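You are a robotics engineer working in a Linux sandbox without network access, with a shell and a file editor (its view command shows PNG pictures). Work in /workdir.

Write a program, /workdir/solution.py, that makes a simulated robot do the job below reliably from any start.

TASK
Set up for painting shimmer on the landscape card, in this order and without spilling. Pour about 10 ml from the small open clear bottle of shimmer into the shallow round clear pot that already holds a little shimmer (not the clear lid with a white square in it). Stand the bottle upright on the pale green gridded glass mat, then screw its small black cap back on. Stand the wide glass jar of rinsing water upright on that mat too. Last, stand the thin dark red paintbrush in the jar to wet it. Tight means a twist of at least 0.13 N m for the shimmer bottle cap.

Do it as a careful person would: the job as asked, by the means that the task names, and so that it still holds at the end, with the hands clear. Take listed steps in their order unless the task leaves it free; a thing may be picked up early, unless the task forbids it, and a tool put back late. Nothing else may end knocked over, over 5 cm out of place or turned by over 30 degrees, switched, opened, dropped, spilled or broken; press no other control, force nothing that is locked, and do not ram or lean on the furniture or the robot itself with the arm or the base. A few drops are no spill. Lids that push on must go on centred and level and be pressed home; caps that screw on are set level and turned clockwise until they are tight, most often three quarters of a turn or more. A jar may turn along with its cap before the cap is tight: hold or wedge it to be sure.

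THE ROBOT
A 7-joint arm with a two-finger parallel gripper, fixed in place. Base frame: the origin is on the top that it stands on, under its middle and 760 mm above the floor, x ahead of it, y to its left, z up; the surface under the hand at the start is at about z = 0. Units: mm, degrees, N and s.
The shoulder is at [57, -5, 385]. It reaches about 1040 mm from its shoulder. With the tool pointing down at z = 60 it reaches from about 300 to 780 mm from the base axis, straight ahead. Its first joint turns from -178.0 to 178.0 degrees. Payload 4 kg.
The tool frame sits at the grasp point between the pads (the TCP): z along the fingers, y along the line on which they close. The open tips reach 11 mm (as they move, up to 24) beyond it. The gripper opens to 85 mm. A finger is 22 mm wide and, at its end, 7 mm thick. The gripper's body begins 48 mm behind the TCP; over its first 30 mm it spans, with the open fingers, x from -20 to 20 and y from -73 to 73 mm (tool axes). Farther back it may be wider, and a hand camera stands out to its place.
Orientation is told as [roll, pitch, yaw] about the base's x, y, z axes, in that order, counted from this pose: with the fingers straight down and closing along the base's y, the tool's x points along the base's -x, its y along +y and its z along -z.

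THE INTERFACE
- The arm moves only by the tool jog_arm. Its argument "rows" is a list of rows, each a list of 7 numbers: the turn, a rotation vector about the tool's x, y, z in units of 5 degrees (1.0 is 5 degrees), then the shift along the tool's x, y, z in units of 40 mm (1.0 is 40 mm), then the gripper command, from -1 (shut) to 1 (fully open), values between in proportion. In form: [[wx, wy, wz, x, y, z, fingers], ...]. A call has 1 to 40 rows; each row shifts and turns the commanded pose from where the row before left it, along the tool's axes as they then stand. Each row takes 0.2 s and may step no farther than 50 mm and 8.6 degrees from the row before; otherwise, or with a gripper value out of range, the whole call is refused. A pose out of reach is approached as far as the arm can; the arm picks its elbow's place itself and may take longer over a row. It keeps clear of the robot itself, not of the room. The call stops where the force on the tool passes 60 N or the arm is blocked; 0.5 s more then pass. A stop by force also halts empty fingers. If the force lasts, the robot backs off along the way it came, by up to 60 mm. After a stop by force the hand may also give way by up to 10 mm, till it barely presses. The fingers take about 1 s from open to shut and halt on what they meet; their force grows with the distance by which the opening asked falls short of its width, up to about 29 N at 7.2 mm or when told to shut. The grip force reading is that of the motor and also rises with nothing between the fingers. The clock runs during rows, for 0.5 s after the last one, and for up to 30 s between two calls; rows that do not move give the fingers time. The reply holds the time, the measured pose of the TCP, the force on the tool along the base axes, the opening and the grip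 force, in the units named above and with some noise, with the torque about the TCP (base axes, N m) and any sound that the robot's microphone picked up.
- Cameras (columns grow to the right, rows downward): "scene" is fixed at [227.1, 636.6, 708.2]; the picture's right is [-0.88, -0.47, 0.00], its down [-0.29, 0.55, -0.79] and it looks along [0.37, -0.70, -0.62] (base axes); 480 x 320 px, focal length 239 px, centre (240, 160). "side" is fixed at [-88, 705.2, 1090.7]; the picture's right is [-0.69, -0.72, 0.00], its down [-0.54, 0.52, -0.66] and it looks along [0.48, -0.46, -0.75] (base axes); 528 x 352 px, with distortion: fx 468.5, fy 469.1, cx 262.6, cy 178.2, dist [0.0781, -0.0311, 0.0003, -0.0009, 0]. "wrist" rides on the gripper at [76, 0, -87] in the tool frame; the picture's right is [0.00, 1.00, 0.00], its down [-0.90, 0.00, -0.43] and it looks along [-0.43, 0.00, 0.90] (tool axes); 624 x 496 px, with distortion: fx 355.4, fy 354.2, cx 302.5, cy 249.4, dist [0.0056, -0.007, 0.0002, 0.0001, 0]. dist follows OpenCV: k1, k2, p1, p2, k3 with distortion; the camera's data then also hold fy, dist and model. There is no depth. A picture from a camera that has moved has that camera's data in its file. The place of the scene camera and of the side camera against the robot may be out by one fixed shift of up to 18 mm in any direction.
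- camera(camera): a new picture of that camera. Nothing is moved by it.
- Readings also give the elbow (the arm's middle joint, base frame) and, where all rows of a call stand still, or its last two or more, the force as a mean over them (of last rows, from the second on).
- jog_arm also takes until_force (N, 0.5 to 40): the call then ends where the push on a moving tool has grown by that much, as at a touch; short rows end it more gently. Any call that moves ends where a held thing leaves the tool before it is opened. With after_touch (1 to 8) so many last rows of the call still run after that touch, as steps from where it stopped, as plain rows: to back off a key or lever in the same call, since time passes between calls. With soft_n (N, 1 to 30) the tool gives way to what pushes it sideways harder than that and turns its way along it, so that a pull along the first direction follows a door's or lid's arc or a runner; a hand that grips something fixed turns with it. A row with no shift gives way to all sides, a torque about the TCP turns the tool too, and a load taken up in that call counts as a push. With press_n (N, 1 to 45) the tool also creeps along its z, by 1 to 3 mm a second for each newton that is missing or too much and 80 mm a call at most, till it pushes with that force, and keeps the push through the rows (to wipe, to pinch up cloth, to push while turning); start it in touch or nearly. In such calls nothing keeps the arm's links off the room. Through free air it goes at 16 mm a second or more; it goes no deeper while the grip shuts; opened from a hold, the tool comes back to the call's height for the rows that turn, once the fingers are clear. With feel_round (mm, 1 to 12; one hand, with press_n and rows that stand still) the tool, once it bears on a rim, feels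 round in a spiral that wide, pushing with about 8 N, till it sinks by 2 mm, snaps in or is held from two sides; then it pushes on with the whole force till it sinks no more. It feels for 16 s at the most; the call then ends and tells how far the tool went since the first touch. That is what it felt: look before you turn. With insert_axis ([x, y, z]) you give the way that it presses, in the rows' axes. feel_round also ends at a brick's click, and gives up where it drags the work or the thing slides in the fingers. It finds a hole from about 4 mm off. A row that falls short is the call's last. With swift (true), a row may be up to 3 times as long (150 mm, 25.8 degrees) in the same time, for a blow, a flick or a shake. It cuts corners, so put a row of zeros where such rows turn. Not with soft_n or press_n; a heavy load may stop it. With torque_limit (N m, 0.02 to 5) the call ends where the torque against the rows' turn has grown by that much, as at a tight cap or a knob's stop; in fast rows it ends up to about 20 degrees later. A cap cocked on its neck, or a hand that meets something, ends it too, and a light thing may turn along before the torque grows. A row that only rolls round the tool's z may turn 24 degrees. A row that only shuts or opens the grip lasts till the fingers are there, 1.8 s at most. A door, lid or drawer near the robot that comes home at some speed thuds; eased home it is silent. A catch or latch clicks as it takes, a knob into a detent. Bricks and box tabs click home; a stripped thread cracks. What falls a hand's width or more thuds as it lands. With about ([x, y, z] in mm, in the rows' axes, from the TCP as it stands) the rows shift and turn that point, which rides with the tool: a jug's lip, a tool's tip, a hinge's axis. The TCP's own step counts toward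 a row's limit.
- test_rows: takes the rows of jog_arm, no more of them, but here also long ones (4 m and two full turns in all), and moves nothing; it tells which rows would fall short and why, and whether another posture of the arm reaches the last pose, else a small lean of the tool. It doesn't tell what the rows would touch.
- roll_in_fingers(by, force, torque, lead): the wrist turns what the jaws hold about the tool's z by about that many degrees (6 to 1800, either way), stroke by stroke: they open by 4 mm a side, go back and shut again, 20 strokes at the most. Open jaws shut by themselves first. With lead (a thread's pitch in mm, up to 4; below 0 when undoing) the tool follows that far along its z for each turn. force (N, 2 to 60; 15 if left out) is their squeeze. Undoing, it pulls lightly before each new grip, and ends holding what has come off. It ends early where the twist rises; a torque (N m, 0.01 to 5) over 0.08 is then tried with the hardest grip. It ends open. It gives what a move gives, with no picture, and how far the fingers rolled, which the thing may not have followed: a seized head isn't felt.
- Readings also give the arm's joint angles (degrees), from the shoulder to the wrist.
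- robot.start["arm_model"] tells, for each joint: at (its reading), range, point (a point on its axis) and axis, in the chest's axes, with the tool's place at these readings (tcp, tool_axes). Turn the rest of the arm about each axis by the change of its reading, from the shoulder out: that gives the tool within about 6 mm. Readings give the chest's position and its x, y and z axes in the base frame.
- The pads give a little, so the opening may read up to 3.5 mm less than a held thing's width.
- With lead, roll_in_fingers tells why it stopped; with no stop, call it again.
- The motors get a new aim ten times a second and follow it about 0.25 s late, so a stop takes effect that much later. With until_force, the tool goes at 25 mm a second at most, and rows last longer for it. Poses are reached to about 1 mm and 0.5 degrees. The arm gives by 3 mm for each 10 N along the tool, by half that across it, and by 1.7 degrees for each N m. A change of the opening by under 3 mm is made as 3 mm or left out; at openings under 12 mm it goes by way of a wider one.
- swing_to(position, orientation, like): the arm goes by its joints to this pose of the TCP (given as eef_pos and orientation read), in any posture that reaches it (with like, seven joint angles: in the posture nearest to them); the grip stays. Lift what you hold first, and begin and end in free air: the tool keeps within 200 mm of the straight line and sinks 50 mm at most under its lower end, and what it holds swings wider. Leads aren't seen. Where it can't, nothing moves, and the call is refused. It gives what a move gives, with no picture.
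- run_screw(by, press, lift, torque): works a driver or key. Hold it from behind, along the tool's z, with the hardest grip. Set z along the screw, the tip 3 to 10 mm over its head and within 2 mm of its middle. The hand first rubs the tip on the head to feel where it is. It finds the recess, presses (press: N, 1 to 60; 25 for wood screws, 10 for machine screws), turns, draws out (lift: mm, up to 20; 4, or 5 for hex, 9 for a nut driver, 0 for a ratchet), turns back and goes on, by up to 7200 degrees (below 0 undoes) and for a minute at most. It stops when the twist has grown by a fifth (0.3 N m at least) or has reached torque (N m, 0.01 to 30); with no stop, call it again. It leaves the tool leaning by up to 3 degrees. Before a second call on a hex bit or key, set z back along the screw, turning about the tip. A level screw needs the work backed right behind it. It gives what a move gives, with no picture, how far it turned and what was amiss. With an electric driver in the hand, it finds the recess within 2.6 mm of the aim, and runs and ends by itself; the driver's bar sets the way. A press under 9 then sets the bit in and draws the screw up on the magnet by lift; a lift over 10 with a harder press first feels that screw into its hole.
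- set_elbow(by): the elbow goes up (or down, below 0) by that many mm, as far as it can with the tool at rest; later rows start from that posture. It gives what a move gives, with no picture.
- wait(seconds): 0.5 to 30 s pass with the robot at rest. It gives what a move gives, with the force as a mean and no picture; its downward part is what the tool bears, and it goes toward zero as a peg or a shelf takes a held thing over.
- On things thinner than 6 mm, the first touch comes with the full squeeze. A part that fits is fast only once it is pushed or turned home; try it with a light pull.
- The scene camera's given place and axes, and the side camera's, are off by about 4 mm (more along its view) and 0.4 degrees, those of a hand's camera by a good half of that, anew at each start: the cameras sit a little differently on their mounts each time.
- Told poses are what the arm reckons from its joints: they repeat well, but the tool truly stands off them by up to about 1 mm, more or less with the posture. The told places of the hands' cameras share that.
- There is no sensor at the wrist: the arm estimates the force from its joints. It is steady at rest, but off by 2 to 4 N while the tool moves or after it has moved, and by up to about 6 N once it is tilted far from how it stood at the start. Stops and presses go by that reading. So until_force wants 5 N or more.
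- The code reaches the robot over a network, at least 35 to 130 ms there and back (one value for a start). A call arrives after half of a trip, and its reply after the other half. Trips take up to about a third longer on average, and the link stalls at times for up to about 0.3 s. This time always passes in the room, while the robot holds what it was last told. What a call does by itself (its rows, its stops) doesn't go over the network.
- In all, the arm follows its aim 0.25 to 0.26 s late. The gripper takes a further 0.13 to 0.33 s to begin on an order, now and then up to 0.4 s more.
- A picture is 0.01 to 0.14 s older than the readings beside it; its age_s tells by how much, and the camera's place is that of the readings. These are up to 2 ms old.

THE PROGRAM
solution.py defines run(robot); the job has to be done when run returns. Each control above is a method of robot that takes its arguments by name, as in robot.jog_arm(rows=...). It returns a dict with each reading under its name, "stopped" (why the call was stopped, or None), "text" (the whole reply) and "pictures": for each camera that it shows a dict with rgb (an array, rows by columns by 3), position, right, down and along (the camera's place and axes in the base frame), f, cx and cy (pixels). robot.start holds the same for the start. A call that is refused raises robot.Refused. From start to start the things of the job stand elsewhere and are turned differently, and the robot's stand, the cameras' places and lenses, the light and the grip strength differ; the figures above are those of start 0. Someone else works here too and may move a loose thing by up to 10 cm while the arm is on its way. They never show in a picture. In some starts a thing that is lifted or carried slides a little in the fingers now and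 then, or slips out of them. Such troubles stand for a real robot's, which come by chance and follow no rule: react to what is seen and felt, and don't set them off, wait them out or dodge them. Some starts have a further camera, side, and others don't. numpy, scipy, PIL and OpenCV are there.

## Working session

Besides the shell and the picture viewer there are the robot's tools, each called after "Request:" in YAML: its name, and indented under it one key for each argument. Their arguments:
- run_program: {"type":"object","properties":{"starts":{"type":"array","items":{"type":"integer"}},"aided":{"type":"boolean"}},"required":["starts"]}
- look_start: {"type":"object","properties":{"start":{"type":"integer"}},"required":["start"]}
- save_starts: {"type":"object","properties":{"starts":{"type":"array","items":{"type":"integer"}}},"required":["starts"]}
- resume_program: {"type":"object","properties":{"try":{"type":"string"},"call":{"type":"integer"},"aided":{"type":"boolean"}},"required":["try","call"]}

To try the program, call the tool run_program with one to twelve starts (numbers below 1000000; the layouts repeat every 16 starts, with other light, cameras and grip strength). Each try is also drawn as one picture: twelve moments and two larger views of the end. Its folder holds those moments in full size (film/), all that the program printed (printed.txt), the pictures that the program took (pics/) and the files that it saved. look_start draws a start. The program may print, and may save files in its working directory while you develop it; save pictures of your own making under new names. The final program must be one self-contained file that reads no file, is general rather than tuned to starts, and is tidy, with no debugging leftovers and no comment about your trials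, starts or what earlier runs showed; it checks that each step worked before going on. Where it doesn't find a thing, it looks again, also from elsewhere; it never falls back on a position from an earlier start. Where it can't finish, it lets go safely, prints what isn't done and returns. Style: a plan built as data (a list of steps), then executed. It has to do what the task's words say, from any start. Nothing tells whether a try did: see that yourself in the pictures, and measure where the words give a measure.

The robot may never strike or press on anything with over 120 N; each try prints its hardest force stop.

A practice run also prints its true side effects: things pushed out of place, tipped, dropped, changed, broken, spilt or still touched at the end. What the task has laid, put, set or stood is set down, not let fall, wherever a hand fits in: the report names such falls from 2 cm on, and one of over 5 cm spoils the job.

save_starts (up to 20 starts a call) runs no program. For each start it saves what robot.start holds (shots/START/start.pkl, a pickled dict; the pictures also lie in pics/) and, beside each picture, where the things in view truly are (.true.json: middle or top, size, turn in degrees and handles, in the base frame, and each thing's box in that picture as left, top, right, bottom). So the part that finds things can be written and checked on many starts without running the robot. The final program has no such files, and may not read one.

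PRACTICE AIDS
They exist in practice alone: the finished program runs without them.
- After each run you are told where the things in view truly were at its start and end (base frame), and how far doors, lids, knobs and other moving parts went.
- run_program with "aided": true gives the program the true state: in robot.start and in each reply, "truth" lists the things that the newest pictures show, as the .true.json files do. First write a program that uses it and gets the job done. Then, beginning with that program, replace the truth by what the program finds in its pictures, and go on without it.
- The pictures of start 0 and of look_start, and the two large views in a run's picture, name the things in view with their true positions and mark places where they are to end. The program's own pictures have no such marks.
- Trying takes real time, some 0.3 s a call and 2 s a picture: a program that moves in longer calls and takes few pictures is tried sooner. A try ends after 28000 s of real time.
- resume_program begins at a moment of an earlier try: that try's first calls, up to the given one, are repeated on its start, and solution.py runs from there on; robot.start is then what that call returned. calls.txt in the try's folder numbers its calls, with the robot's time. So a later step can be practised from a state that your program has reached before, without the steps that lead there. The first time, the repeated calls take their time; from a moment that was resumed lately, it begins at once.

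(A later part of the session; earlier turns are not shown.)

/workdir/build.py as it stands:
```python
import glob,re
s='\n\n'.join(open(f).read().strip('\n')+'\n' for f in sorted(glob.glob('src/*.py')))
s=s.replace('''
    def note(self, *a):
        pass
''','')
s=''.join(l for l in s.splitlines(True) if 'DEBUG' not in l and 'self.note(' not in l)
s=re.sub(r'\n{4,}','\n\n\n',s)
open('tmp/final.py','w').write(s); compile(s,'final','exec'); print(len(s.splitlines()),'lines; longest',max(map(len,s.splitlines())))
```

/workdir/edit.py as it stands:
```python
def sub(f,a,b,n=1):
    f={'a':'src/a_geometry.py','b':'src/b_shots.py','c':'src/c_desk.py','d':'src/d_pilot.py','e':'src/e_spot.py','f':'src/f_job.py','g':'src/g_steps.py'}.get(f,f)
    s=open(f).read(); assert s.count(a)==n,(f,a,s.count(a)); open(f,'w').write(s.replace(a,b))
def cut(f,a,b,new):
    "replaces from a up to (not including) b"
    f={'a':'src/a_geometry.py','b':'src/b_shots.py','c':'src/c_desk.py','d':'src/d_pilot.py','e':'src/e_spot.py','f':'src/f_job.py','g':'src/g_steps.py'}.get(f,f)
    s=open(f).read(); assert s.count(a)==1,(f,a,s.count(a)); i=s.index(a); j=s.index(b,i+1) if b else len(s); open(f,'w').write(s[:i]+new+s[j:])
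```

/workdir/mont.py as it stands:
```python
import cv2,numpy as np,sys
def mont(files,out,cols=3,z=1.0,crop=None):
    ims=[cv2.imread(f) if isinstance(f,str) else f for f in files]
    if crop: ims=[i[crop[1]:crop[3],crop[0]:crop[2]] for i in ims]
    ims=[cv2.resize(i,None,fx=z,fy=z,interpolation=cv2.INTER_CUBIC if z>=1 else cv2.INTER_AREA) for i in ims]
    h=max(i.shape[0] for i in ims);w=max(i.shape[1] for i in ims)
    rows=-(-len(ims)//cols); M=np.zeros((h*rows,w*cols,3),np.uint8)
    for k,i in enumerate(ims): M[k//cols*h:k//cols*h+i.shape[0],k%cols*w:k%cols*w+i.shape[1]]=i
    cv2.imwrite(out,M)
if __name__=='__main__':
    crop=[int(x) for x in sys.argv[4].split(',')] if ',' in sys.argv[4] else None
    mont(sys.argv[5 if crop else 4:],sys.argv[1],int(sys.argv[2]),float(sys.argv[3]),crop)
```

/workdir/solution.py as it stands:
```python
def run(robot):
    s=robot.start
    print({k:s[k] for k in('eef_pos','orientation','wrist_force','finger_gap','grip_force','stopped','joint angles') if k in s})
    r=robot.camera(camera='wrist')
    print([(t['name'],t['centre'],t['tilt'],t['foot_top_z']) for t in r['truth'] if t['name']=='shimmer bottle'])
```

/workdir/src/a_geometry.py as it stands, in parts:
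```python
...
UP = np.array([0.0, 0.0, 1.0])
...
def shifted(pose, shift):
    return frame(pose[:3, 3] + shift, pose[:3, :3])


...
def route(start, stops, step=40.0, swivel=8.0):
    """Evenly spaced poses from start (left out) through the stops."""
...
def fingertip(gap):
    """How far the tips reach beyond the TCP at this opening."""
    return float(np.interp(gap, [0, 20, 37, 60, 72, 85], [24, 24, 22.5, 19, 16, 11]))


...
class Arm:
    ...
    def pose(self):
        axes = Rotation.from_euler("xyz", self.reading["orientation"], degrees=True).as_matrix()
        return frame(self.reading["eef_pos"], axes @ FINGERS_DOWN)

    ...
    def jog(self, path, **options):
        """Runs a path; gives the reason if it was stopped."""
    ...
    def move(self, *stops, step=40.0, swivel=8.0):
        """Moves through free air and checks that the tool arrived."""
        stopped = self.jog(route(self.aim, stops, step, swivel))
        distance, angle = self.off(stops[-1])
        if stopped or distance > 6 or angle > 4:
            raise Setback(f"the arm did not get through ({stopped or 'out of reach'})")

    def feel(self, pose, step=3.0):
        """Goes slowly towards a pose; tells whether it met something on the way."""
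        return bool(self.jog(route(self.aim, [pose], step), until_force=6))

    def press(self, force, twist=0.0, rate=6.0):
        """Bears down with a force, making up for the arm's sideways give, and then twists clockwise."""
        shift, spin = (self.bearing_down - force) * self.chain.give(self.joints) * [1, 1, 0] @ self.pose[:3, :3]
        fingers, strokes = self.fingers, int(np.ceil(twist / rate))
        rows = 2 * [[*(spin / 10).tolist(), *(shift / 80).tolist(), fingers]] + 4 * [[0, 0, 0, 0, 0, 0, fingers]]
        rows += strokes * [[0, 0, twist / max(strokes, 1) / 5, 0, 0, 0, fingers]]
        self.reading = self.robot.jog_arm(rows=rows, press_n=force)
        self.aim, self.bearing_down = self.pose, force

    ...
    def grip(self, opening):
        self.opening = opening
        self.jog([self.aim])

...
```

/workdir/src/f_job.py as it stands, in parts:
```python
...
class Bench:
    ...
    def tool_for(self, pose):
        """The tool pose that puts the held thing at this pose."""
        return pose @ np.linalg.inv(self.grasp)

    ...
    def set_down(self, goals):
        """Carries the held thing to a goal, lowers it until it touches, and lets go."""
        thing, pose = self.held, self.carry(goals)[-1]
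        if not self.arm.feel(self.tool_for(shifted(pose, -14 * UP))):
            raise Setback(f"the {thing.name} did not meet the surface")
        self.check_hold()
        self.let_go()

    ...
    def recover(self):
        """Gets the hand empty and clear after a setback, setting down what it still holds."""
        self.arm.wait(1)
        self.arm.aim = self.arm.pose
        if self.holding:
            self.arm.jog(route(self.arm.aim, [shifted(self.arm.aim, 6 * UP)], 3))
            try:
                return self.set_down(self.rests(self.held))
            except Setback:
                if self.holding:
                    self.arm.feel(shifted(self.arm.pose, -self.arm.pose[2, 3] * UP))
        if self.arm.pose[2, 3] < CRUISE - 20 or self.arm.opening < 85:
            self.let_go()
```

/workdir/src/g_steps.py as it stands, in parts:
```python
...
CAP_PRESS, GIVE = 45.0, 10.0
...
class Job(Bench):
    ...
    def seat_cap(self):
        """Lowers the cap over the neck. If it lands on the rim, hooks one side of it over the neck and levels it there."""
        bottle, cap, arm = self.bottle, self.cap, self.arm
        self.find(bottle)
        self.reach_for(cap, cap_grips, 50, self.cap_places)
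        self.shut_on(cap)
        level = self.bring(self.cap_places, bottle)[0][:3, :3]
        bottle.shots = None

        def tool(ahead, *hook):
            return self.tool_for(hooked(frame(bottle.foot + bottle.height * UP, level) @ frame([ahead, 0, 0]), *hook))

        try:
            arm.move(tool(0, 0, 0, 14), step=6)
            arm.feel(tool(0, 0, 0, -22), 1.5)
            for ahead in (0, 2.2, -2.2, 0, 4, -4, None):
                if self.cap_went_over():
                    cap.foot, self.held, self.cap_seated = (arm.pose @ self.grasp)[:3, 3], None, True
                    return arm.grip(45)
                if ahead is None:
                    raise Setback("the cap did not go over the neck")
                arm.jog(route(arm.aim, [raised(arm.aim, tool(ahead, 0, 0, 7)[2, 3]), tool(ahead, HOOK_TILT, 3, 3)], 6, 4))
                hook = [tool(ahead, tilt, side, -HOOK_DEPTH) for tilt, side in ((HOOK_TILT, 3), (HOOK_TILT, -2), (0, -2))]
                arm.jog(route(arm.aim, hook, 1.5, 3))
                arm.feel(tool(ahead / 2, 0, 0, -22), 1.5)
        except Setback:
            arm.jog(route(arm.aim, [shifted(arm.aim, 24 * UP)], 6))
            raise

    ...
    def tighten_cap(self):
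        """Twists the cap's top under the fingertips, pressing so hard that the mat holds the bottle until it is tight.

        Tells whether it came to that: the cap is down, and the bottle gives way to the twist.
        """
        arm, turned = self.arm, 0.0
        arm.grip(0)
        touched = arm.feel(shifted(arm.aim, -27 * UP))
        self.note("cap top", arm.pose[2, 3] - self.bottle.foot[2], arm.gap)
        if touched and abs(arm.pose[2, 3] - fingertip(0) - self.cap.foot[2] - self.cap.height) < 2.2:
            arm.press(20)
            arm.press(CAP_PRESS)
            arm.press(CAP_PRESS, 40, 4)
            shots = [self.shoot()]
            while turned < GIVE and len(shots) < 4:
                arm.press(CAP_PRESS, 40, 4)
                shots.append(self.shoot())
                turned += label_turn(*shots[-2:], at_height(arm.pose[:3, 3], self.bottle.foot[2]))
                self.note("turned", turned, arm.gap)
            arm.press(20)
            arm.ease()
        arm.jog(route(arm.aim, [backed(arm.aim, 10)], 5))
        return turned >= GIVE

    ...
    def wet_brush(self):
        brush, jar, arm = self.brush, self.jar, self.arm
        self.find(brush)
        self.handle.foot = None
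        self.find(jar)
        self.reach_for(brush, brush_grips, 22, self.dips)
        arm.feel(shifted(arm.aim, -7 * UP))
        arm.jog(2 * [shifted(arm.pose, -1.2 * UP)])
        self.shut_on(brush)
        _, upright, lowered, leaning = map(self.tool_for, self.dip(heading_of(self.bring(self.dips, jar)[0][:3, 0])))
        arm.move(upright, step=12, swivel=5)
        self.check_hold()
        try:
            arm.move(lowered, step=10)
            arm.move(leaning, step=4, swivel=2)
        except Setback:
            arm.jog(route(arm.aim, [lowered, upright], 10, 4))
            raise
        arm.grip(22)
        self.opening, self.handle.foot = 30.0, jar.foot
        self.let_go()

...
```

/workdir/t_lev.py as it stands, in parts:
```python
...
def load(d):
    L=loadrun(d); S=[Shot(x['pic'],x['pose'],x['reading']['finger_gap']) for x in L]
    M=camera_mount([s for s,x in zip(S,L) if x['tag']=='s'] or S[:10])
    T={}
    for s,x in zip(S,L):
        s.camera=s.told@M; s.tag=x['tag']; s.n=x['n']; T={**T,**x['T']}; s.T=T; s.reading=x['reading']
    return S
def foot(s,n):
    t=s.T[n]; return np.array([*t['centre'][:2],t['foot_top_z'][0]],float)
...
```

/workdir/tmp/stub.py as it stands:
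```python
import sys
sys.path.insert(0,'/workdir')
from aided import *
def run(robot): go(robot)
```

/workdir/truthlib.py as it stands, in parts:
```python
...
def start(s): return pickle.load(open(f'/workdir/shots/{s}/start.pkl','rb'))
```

```bash
cd /workdir && python - <<'E'
import cv2,json
from mont import mont
d='runs/035_start15012/pics/'
ims=[]
for n in ('096','099','102','106'):
    i=cv2.imread(d+n+'_wrist.png'); j=json.load(open(d+n+'_wrist.json')); print(n,j.get('position'),j.get('along')); cv2.putText(i,n,(4,24),0,.8,(0,255,255)); ims.append(cv2.resize(i,None,fx=.7,fy=.7))
mont(ims,'tmp/m.png',4)
E
```

```text
096 [272.3, 396.9, 220.0] [0.7522, 0.1669, -0.6375]
099 [351.8, 293.9, 219.9] [0.3574, 0.6851, -0.6349]
102 [306.8, 472.1, 310.7] [0.5338, -0.1964, -0.8225]
106 [484.3, 323.3, 310.4] [-0.2846, 0.4912, -0.8232]
```

View /workdir/tmp/m.png

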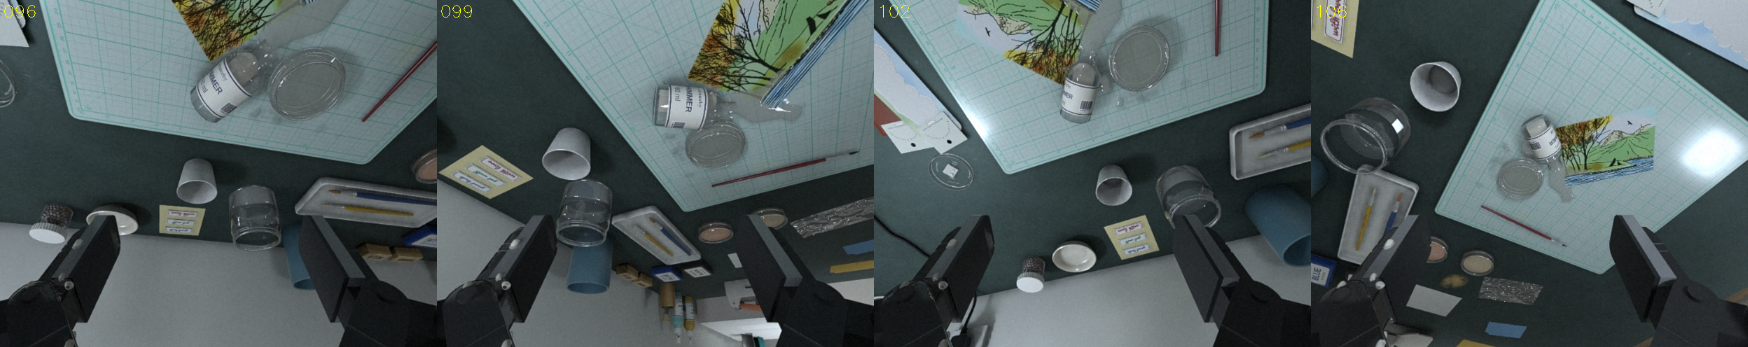

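Request:
resume_program:
  try: "runs/035_start15012"
  call: 75
  aided: true

```text
start 15012: the program ran to its end; ended at 148 s after 1 calls; force stops 0; side effects: none; picture: runs/039_start15012/film.png
truly, at the start (base frame, mm): shimmer bottle middle [578.0, 170.0, 37.0], turned 7.0 degrees; clear shimmer pot middle [379.0, 509.0, 15.0], turned -153.0 degrees; glass craft mat middle [290.0, 467.0, 3.0], turned -90.0 degrees; rinsing jar middle [574.0, 527.0, 37.0], turned -142.0 degrees; fine red paintbrush middle [317.0, 598.0, 7.0], turned 176.0 degrees; small glaze swatch middle [434.0, 214.0, 3.0], turned -62.0 degrees; clear pot lid middle [435.0, 217.0, 5.0], turned 136.0 degrees; cloud stencil pack middle [272.0, 226.0, 4.0], turned -81.0 degrees; red rubber stamp strip middle [277.0, 206.0, 2.0], turned -99.0 degrees; bead jar lid middle [675.0, 230.0, 44.0], turned -90.0 degrees; landscape card middle [298.0, 412.0, 7.0], turned -136.0 degrees; white mixing cup middle [525.0, 435.0, 20.0], turned -90.0 degrees; bead jar middle [675.0, 230.0, 23.0], turned -90.0 degrees; purple heat tool plug middle [738.0, 65.0, 110.0], turned -90.0 degrees; small bead dish middle [665.0, 320.0, 12.0], turned -90.0 degrees; navy card middle [190.0, 30.0, 0.0], turned -4.0 degrees
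truly, at the end (base frame, mm): shimmer bottle middle [422.0, 429.0, 42.0], turned 8.0 degrees; clear shimmer pot middle [379.0, 509.0, 15.0], turned -153.0 degrees; glass craft mat middle [290.0, 467.0, 3.0], turned -90.0 degrees; rinsing jar middle [574.0, 527.0, 37.0], turned -142.0 degrees; fine red paintbrush middle [317.0, 598.0, 7.0], turned 176.0 degrees; landscape card middle [298.0, 412.0, 7.0], turned -136.0 degrees; white mixing cup middle [525.0, 435.0, 20.0], turned -90.0 degrees; clear pot lid middle [435.0, 217.0, 5.0], turned 136.0 degrees; cloud stencil pack middle [272.0, 226.0, 4.0], turned -81.0 degrees; red rubber stamp strip middle [277.0, 206.0, 2.0], turned -99.0 degrees; with love foam sticker middle [645.0, 430.0, 1.0], turned -87.0 degrees; get well foam sticker middle [675.0, 430.0, 1.0], turned -87.0 degrees; sticker backing sheet middle [675.0, 430.0, 0.0], turned -87.0 degrees; small bead dish middle [665.0, 320.0, 12.0], turned -90.0 degrees; ochre pastel lid middle [351.0, 727.0, 12.0], turned -4.0 degrees; ochre pastel pan middle [351.0, 727.0, 7.0], turned -4.0 degrees
{'eef_pos': [376.3, 418.4, 152.6], 'orientation': [0.1, -25.1, 12.3], 'wrist_force': [-4.6, -1.6, 0.0], 'finger_gap': 85.1, 'grip_force': 0.0, 'stopped': None, 'joint angles': [33.6, 52.5, -48.5, 107.9, -94.5, -55.3, -119.7]}
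[('shimmer bottle', [422.0, 429.0, 42.0], 0, [5.0, 79.0])]
```

```bash
cd /workdir && cat > tmp/peek.py <<'E'
import sys
sys.path.insert(0,'/workdir')
from dev import *
def run(robot):
    import pickle
    st=pickle.load(open('/workdir/shots/0/start.pkl','rb'))
    robot.start.setdefault('arm_model',st['arm_model'])
    arm=Arm(robot); arm.opening=0; home=arm.pose; print(robot.start['eef_pos'],robot.start['wrist_force'])
    for k in range(6):
        out=[]
        for _ in range(4):
            f0=np.array(arm.reading['wrist_force']); z0=arm.pose[2,3]
            s=arm.jog(route(arm.aim,[shifted(home,-22*UP)],3),until_force=6)
            out.append(f"{z0:.1f}->{arm.pose[2,3]:.1f} dF {(np.array(arm.reading['wrist_force'])-f0).round(1)} {s[:17] if s else ''}")
            if not s: break
        print(' | '.join(out))
        arm.move(shifted(home,[-60,40*(k%3-1),0]),step=12); arm.move(home,step=12)
E
cp tmp/peek.py solution.py; ls shots | head -3
```

```text
0
1
10
```

Request:
resume_program:
  try: "runs/035_start15012"
  call: 69
  aided: true

```text
start 15012: the program ran to its end; ended at 171 s after 18 calls; force stops 0; side effects: shimmer bottle is still touched; picture: runs/040_start15012/film.png
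truly, at the start (base frame, mm): shimmer bottle middle [578.0, 170.0, 37.0], turned 7.0 degrees; clear shimmer pot middle [379.0, 509.0, 15.0], turned -153.0 degrees; glass craft mat middle [290.0, 467.0, 3.0], turned -90.0 degrees; rinsing jar middle [574.0, 527.0, 37.0], turned -142.0 degrees; fine red paintbrush middle [317.0, 598.0, 7.0], turned 176.0 degrees; small glaze swatch middle [434.0, 214.0, 3.0], turned -62.0 degrees; clear pot lid middle [435.0, 217.0, 5.0], turned 136.0 degrees; cloud stencil pack middle [272.0, 226.0, 4.0], turned -81.0 degrees; red rubber stamp strip middle [277.0, 206.0, 2.0], turned -99.0 degrees; bead jar lid middle [675.0, 230.0, 44.0], turned -90.0 degrees; landscape card middle [298.0, 412.0, 7.0], turned -136.0 degrees; white mixing cup middle [525.0, 435.0, 20.0], turned -90.0 degrees; bead jar middle [675.0, 230.0, 23.0], turned -90.0 degrees; purple heat tool plug middle [738.0, 65.0, 110.0], turned -90.0 degrees; small bead dish middle [665.0, 320.0, 12.0], turned -90.0 degrees; navy card middle [190.0, 30.0, 0.0], turned -4.0 degrees
truly, at the end (base frame, mm): shimmer bottle middle [422.0, 429.0, 72.0], turned 7.0 degrees; clear shimmer pot middle [379.0, 509.0, 15.0], turned -153.0 degrees; glass craft mat middle [290.0, 467.0, 3.0], turned -90.0 degrees; rinsing jar middle [574.0, 527.0, 37.0], turned -142.0 degrees; fine red paintbrush middle [317.0, 598.0, 7.0], turned 176.0 degrees; white mixing cup middle [525.0, 435.0, 20.0], turned -90.0 degrees; landscape card middle [298.0, 412.0, 7.0], turned -136.0 degrees; clear pot lid middle [435.0, 217.0, 5.0], turned 136.0 degrees; with love foam sticker middle [645.0, 430.0, 1.0], turned -87.0 degrees; cloud stencil pack middle [272.0, 226.0, 4.0], turned -81.0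 degrees; get well foam sticker middle [675.0, 430.0, 1.0], turned -87.0 degrees; sticker backing sheet middle [675.0, 430.0, 0.0], turned -87.0 degrees; small bead dish middle [665.0, 320.0, 12.0], turned -90.0 degrees; red rubber stamp strip middle [277.0, 206.0, 2.0], turned -99.0 degrees; good luck foam sticker middle [705.0, 430.0, 1.0], turned -87.0 degrees; peach pastel lid middle [442.0, 733.0, 12.0], turned 13.0 degrees
[418.5, 429.2, 63.6] [-6.2, -1.4, -2.4]
63.6->41.9 dF [ 0.6 -0.3  0.8] 
63.9->40.7 dF [-1.   1.6  3.8] 
64.2->41.0 dF [-2.5 -0.6  3.1] 
63.1->41.9 dF [-0.4 -2.1  2.7] 
63.7->41.4 dF [-1.1 -0.3  2.3] 
62.7->41.3 dF [0.1 2.7 4.1]
```

```bash
cd /workdir && cat t_slides.py; for r in 25 29 30 32 34; do python t_slides.py $r 2>&1 | tail -12 | cut -c1-220; done; python - <<'E'
import glob,re,collections
# where feels stopped, against how many rows they had
C=collections.Counter()
for f in glob.glob('/workdir/runs/0[23]*_start*/log.txt'):
    L=[l for l in open(f) if l.startswith('#') and 'jog_arm' in l]
    for a,l in zip(L,L[1:]):
        m=re.search(r"until_force': (\d+)\} (\d+) t [\d.]+ \[([^]]*)\].*gap ([\d.]+)",l)
        if m and m[1]=='6' and 30<float(m[4])<75:
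            z=float(m[3].split(',')[2]); s=re.search(r'stopped in row (\d+)',l); run=f.split('/')[3]
            if int(run[:3])>=29: C[('bottle' if float(m[4])<40 else 'jar',round(z),bool(s))]+=1
print(sorted(C.items()))
E
```

```text
import glob,re,sys
import numpy as np
rows=[]
for f in sorted(glob.glob('runs/0*_start*/log.txt')):
    if int(f.split('/')[1][:3])<int(sys.argv[1]): continue
    held=None; out=[]
    for l in open(f):
        m=re.match(r'#(\d+) (\w+) (.*?) t ([\d.]+) \[([^\]]*)\] \[([^\]]*)\].*gap ([\d.]+) ([\d.]+)',l)
        if m:
            p=np.array(eval(m[5])); gap=float(m[7]); F=float(m[8])
            kind='J' if 66<gap<71.5 else 'B' if 33<gap<38.5 else None
            if held is None and kind and F>10: held=(kind,p,float(m[4]),F); last=p
            elif held and F<3:
                out.append(f"{held[0]}{last[2]-held[1][2]:+.0f}"); held=None
            last=p
        h=re.match(r'  HELD (.*?) \[([^\]]*)\] (\d+) (\d+)',l)
        if h:
            v=np.array(h[2].split(),float)
            if np.linalg.norm(v)>3.5 and (not out or out[-1][:4]!=('('+h[1].split()[-1])[:4]): out.append(f"({h[1].split()[-1]} {v} {int(h[3])-int(h[4])})")
    print(f.split('/')[1],' '.join(out))
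034_start1600 B+5 J+6
034_start160011 B+6 J+5
034_start16006 B+5 J+9
034_start2401 B+5 J+5
034_start32007 B+5 J+3
034_start3202 B+5 J+0 J+5
034_start48008 B+5 B+0 J+5
034_start4803 B+5 B-0 J+5
034_start64009 B+5 J+5
034_start6404 B+5 J+5
034_start80010 B+5 B-0 B-0 (cap [-0.7 -0.9 -3.5] 0) J+0 J+5
034_start8005 (bottle [-11.3  -0.1   8. ] 1) B+19 B-0 J+5
034_start1600 B+5 J+6
034_start160011 B+6 J+5
034_start16006 B+5 J+9
034_start2401 B+5 J+5
034_start32007 B+5 J+3
034_start3202 B+5 J+0 J+5
034_start48008 B+5 B+0 J+5
034_start4803 B+5 B-0 J+5
034_start64009 B+5 J+5
034_start6404 B+5 J+5
034_start80010 B+5 B-0 B-0 (cap [-0.7 -0.9 -3.5] 0) J+0 J+5
034_start8005 (bottle [-11.3  -0.1   8. ] 1) B+19 B-0 J+5
034_start1600 B+5 J+6
034_start160011 B+6 J+5
034_start16006 B+5 J+9
034_start2401 B+5 J+5
034_start32007 B+5 J+3
034_start3202 B+5 J+0 J+5
034_start48008 B+5 B+0 J+5
034_start4803 B+5 B-0 J+5
034_start64009 B+5 J+5
034_start6404 B+5 J+5
034_start80010 B+5 B-0 B-0 (cap [-0.7 -0.9 -3.5] 0) J+0 J+5
034_start8005 (bottle [-11.3  -0.1   8. ] 1) B+19 B-0 J+5
034_start1600 B+5 J+6
034_start160011 B+6 J+5
034_start16006 B+5 J+9
034_start2401 B+5 J+5
034_start32007 B+5 J+3
034_start3202 B+5 J+0 J+5
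034_start48008 B+5 B+0 J+5
034_start4803 B+5 B-0 J+5
034_start64009 B+5 J+5
034_start6404 B+5 J+5
034_start80010 B+5 B-0 B-0 (cap [-0.7 -0.9 -3.5] 0) J+0 J+5
034_start8005 (bottle [-11.3  -0.1   8. ] 1) B+19 B-0 J+5
034_start1600 B+5 J+6
034_start160011 B+6 J+5
034_start16006 B+5 J+9
034_start2401 B+5 J+5
034_start32007 B+5 J+3
034_start3202 B+5 J+0 J+5
034_start48008 B+5 B+0 J+5
034_start4803 B+5 B-0 J+5
034_start64009 B+5 J+5
034_start6404 B+5 J+5
034_start80010 B+5 B-0 B-0 (cap [-0.7 -0.9 -3.5] 0) J+0 J+5
034_start8005 (bottle [-11.3  -0.1   8. ] 1) B+19 B-0 J+5
[(('bottle', 31, True), 1), (('bottle', 32, True), 7), (('bottle', 33, True), 18), (('bottle', 34, True), 10), (('bottle', 35, True), 2), (('bottle', 36, True), 4), (('bottle', 37, True), 9), (('bottle', 38, True), 2), (('bottle', 43, True), 1), (('bottle', 46, True), 1), (('bottle', 48, True), 1), (('jar', 53, True), 1), (('jar', 57, True), 2), (('jar', 58, True), 23), (('jar', 59, True), 8), (('jar', 60, True), 1), (('jar', 62, True), 2), (('jar', 68, True), 1)]
```

```bash
cd /workdir && python t_slides.py 1 2>&1 | grep "(b\|(r\|J+[1-9][0-9]\|B+[1-9][0-9]" | cut -c1-200 | tail -30
```

```text
021_start10 (bottle [ 1.2 -3.4 -0.1] 0) B+5 J+6 (paintbrush [-16.2  -1.5  -0.8] -12)
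021_start7 (bottle [-4.5  0.3  5. ] 0) B+12 J+19
025_start1 B+0 (bottle [-4.   0.2 -3.6] 3) B+2 B+0 B-0 B+4
025_start11 B+26 B+0 J+5
025_start7 (bottle [-6.4  0.1 -6.1] 2) B+7 B-0 J+5
029_start12 (bottle [-8.4  0.4  6.5] 1) B+11 B+41
029_start2 (bottle [-10.9   0.3   8.2] 1) B+14 B+5 J+6
029_start7 B+5 J+15
030_start2 (bottle [-3.4  0.2  1.4] 0) B+8 J+6
032_start116 (bottle [-3.5 -0.6 -1.9] 1) B+8 B+0 J+5
034_start8005 (bottle [-11.3  -0.1   8. ] 1) B+19 B-0 J+5
```

```bash
cd /workdir && python - <<'E'
from edit import *
cut('a','    def feel(self, pose, step=3.0):','    def press(','''    def feel(self, pose, beyond, step=3.0):
        """Goes slowly down to a pose where a touch is due, and at most this far beyond; tells whether it met something.

        The force reading wavers, so an early touch counts only if a firmer push gets no farther.
        """
        end = shifted(pose, -beyond * UP)
        while self.jog(route(self.aim, [end], step), until_force=6):
            height = self.pose[2, 3]
            if height > pose[2, 3] + 2.5:
                self.jog(route(self.aim, [end], 1.5), until_force=10)
            if self.pose[2, 3] > height - 2:
                return True
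        return False

''')
sub('f',"self.arm.feel(self.tool_for(shifted(pose, -14 * UP)))","self.arm.feel(self.tool_for(pose), 14)")
sub('f',"self.arm.feel(shifted(self.arm.pose, -self.arm.pose[2, 3] * UP))","self.arm.feel(shifted(self.arm.pose, -self.arm.pose[2, 3] * UP), 0)")
sub('g',"arm.feel(tool(0, 0, 0, -22), 1.5)","arm.feel(tool(0, 0, 0, 0), 22, 1.5)")
sub('g',"arm.feel(tool(ahead / 2, 0, 0, -22), 1.5)","arm.feel(tool(ahead / 2, 0, 0, 0), 22, 1.5)")
sub('g',"arm.feel(shifted(arm.aim, -7 * UP))","arm.feel(shifted(arm.aim, -3 * UP), 4)")
cut('g',"        arm, turned = self.arm, 0.0\n","            arm.press(20)\n            arm.press(CAP_PRESS)\n",'''        arm, turned, top = self.arm, 0.0, self.cap.foot[2] + self.cap.height + fingertip(0)
        arm.grip(0)
        touched = arm.feel(shifted(arm.aim, (top - arm.aim[2, 3]) * UP), 9)
        self.note("cap top", arm.pose[2, 3] - self.bottle.foot[2], arm.gap)
        if touched and abs(arm.pose[2, 3] - top) < 2.2:
''')
E
python build.py; grep -n "feel(" src/*.py; cp tmp/stub.py solution.py; sed -n '160,230p' runs/035_start11010/calls.txt | awk '{printf "%s:%s ",$1,$4}'; python - <<'E'
import json,glob
for f in sorted(glob.glob('/workdir/runs/035_start11010/pics/*_wrist.json'))[-10:]:
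    j=json.load(open(f)); print(f[-14:],j['position'],j['along'])
E
```

```text
1712 lines; longest 126
src/a_geometry.py:298:    def feel(self, pose, beyond, step=3.0):
src/f_job.py:314:        if not self.arm.feel(self.tool_for(pose), 14):
src/f_job.py:347:                    self.arm.feel(shifted(self.arm.pose, -self.arm.pose[2, 3] * UP), 0)
src/g_steps.py:148:            arm.feel(tool(0, 0, 0, 0), 22, 1.5)
src/g_steps.py:158:                arm.feel(tool(ahead / 2, 0, 0, 0), 22, 1.5)
src/g_steps.py:216:        touched = arm.feel(shifted(arm.aim, (top - arm.aim[2, 3]) * UP), 9)
src/g_steps.py:268:        arm.feel(shifted(arm.aim, -3 * UP), 4)
160:jog_arm 161:jog_arm 162:jog_arm 163:jog_arm 164:jog_arm 165:jog_arm 166:jog_arm 167:swing_to 168:test_rows 169:jog_arm 170:camera 171:jog_arm 172:swing_to 173:test_rows 174:jog_arm 175:camera 176:jog_arm 177:swing_to 178:test_rows 179:jog_arm 180:camera 181:jog_arm 182:swing_to 183:test_rows 184:jog_arm 185:camera 186:jog_arm 187:jog_arm 188:jog_arm 189:jog_arm 190:jog_arm 191:jog_arm 192:test_rows 193:test_rows 194:jog_arm 195:jog_arm 196:jog_arm 197:camera 198:jog_arm 199:jog_arm 200:jog_arm 201:jog_arm 202:jog_arm 203:jog_arm 204:jog_arm 205:test_rows 206:jog_arm 207:wait 208:test_rows 209:jog_arm 210:wait 211:test_rows 212:jog_arm 213:wait 214:test_rows 215:jog_arm 216:wait 217:test_rows 218:jog_arm 219:wait 220:test_rows 221:jog_arm 222:wait 223:test_rows 224:jog_arm 225:camera 226:jog_arm 227:swing_to 228:test_rows 229:jog_arm 230:camera 175_wrist.json [212.0, 539.0, 230.2] [0.4817, 0.6069, -0.6321]
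178_wrist.json [399.3, 536.4, 230.8] [-0.2585, 0.341, -0.9038]
184_wrist.json [306.1, 622.1, 236.1] [0.0037, 0.1648, -0.9863]
202_wrist.json [114.9, 320.4, 235.9] [0.7701, -0.0937, -0.631]
208_wrist.json [276.3, 149.1, 236.7] [-0.0451, 0.7717, -0.6344]
214_wrist.json [240.7, 173.1, 244.6] [0.5095, -0.0563, -0.8587]
219_wrist.json [421.4, 146.4, 202.7] [-0.4271, 0.0769, -0.9009]
232_wrist.json [281.8, 292.2, 208.2] [-0.3494, 0.2488, -0.9033]
262_wrist.json [68.2, 326.4, 298.5] [0.7681, -0.0927, -0.6336]
267_wrist.json [281.3, 100.1, 300.0] [-0.0472, 0.7731, -0.6325]
```

Request:
run_program:
  starts: [11010,15012]
  aided: true

```text
start 11010: the program ran to its end; ended at 520 s after 230 calls; force stops 0; side effects: none; picture: runs/041_start11010/film.png
truly, at the start (base frame, mm): shimmer bottle middle [594.0, 583.0, 37.0], turned 79.0 degrees; clear shimmer pot middle [299.0, 437.0, 15.0], turned 49.0 degrees; glass craft mat middle [383.0, 290.0, 3.0], turned 0.0 degrees; rinsing jar middle [307.0, 658.0, 37.0], turned 72.0 degrees; fine red paintbrush middle [318.0, 165.0, 7.0], turned 170.0 degrees; sealed leaf stamp pack middle [160.0, 708.0, 390.0], turned 0.0 degrees; peach pastel lid middle [117.0, 442.0, 12.0], turned 103.0 degrees; peach pastel pan middle [117.0, 442.0, 7.0], turned 103.0 degrees; blue paintbrush middle [130.0, 523.0, 9.0], turned 0.0 degrees; ochre pastel lid middle [123.0, 351.0, 12.0], turned 86.0 degrees; black ink pad lid middle [-50.0, 535.0, 14.0], turned 3.0 degrees; yellow paintbrush middle [130.0, 560.0, 8.0], turned 0.0 degrees; white brush tray middle [130.0, 545.0, 7.0], turned 0.0 degrees; ochre pastel pan middle [123.0, 351.0, 7.0], turned 86.0 degrees; black ink pad middle [-50.0, 535.0, 8.0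], turned 3.0 degrees; blank card middle [-75.0, 390.0, 0.0], turned 88.0 degrees
truly, at the end (base frame, mm): shimmer bottle middle [262.0, 358.0, 42.0], turned -14.0 degrees; clear shimmer pot middle [299.0, 437.0, 15.0], turned 49.0 degrees; glass craft mat middle [383.0, 290.0, 3.0], turned 0.0 degrees; rinsing jar middle [496.0, 406.0, 42.0], turned 68.0 degrees; fine red paintbrush middle [494.0, 431.0, 78.0], turned -77.0 degrees; landscape card middle [438.0, 298.0, 7.0], turned -46.0 degrees; cloud stencil pack middle [624.0, 272.0, 4.0], turned 9.0 degrees; red rubber stamp strip middle [644.0, 277.0, 2.0], turned -9.0 degrees; shimmer bottle cap middle [262.0, 358.0, 75.0], turned 135.0 degrees; clear pot lid middle [633.0, 435.0, 5.0], turned -134.0 degrees; small glaze swatch middle [636.0, 434.0, 3.0], turned 28.0 degrees; white mixing cup middle [415.0, 525.0, 20.0], turned 0.0 degrees; navy card middle [820.0, 190.0, 0.0], turned 86.0 degrees; ochre pastel lid middle [123.0, 351.0, 12.0], turned 86.0 degrees; ochre pastel pan middle [123.0, 351.0, 7.0], turned 86.0 degrees
survey #34 45s; pour #81 109s; stand_bottle #81 0s; seat_cap #108 57s; screw_cap #150 95s; Setback: the rinsing jar is not in the fingers.; stand_jar #197 252s; wet_brush #230 63s

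start 15012: the program ran to its end; ended at 434 s after 206 calls; force stops 0; side effects: none; picture: runs/041_start15012/film.png
truly, at the start (base frame, mm): shimmer bottle middle [578.0, 170.0, 37.0], turned 7.0 degrees; clear shimmer pot middle [379.0, 509.0, 15.0], turned -153.0 degrees; glass craft mat middle [290.0, 467.0, 3.0], turned -90.0 degrees; rinsing jar middle [574.0, 527.0, 37.0], turned -142.0 degrees; fine red paintbrush middle [317.0, 598.0, 7.0], turned 176.0 degrees; small glaze swatch middle [434.0, 214.0, 3.0], turned -62.0 degrees; clear pot lid middle [435.0, 217.0, 5.0], turned 136.0 degrees; cloud stencil pack middle [272.0, 226.0, 4.0], turned -81.0 degrees; red rubber stamp strip middle [277.0, 206.0, 2.0], turned -99.0 degrees; bead jar lid middle [675.0, 230.0, 44.0], turned -90.0 degrees; landscape card middle [298.0, 412.0, 7.0], turned -136.0 degrees; white mixing cup middle [525.0, 435.0, 20.0], turned -90.0 degrees; bead jar middle [675.0, 230.0, 23.0], turned -90.0 degrees; purple heat tool plug middle [738.0, 65.0, 110.0], turned -90.0 degrees; small bead dish middle [665.0, 320.0, 12.0], turned -90.0 degrees; navy card middle [190.0, 30.0, 0.0], turned -4.0 degrees
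truly, at the end (base frame, mm): shimmer bottle middle [425.0, 431.0, 42.0], turned -161.0 degrees; clear shimmer pot middle [379.0, 509.0, 15.0], turned -153.0 degrees; glass craft mat middle [290.0, 467.0, 3.0], turned -90.0 degrees; rinsing jar middle [222.0, 492.0, 42.0], turned -142.0 degrees; fine red paintbrush middle [247.0, 486.0, 78.0], turned 162.0 degrees; landscape card middle [298.0, 412.0, 7.0], turned -136.0 degrees; shimmer bottle cap middle [425.0, 431.0, 75.0], turned 102.0 degrees; cloud stencil pack middle [272.0, 226.0, 4.0], turned -81.0 degrees; red rubber stamp strip middle [277.0, 206.0, 2.0], turned -99.0 degrees; ochre pastel lid middle [351.0, 727.0, 12.0], turned -4.0 degrees; ochre pastel pan middle [351.0, 727.0, 7.0], turned -4.0 degrees; empty cellophane sleeve middle [242.0, 799.0, 1.0], its own corners [[169.0, 824.0, 0.0], [190.0, 742.0, 1.0], [316.0, 774.0, 2.0], [295.0, 856.0, 2.0]], 100% lying open
survey #32 40s; pour #81 106s; stand_bottle #81 0s; seat_cap #103 42s; screw_cap #143 86s; stand_jar #171 212s; wet_brush #206 66s
```

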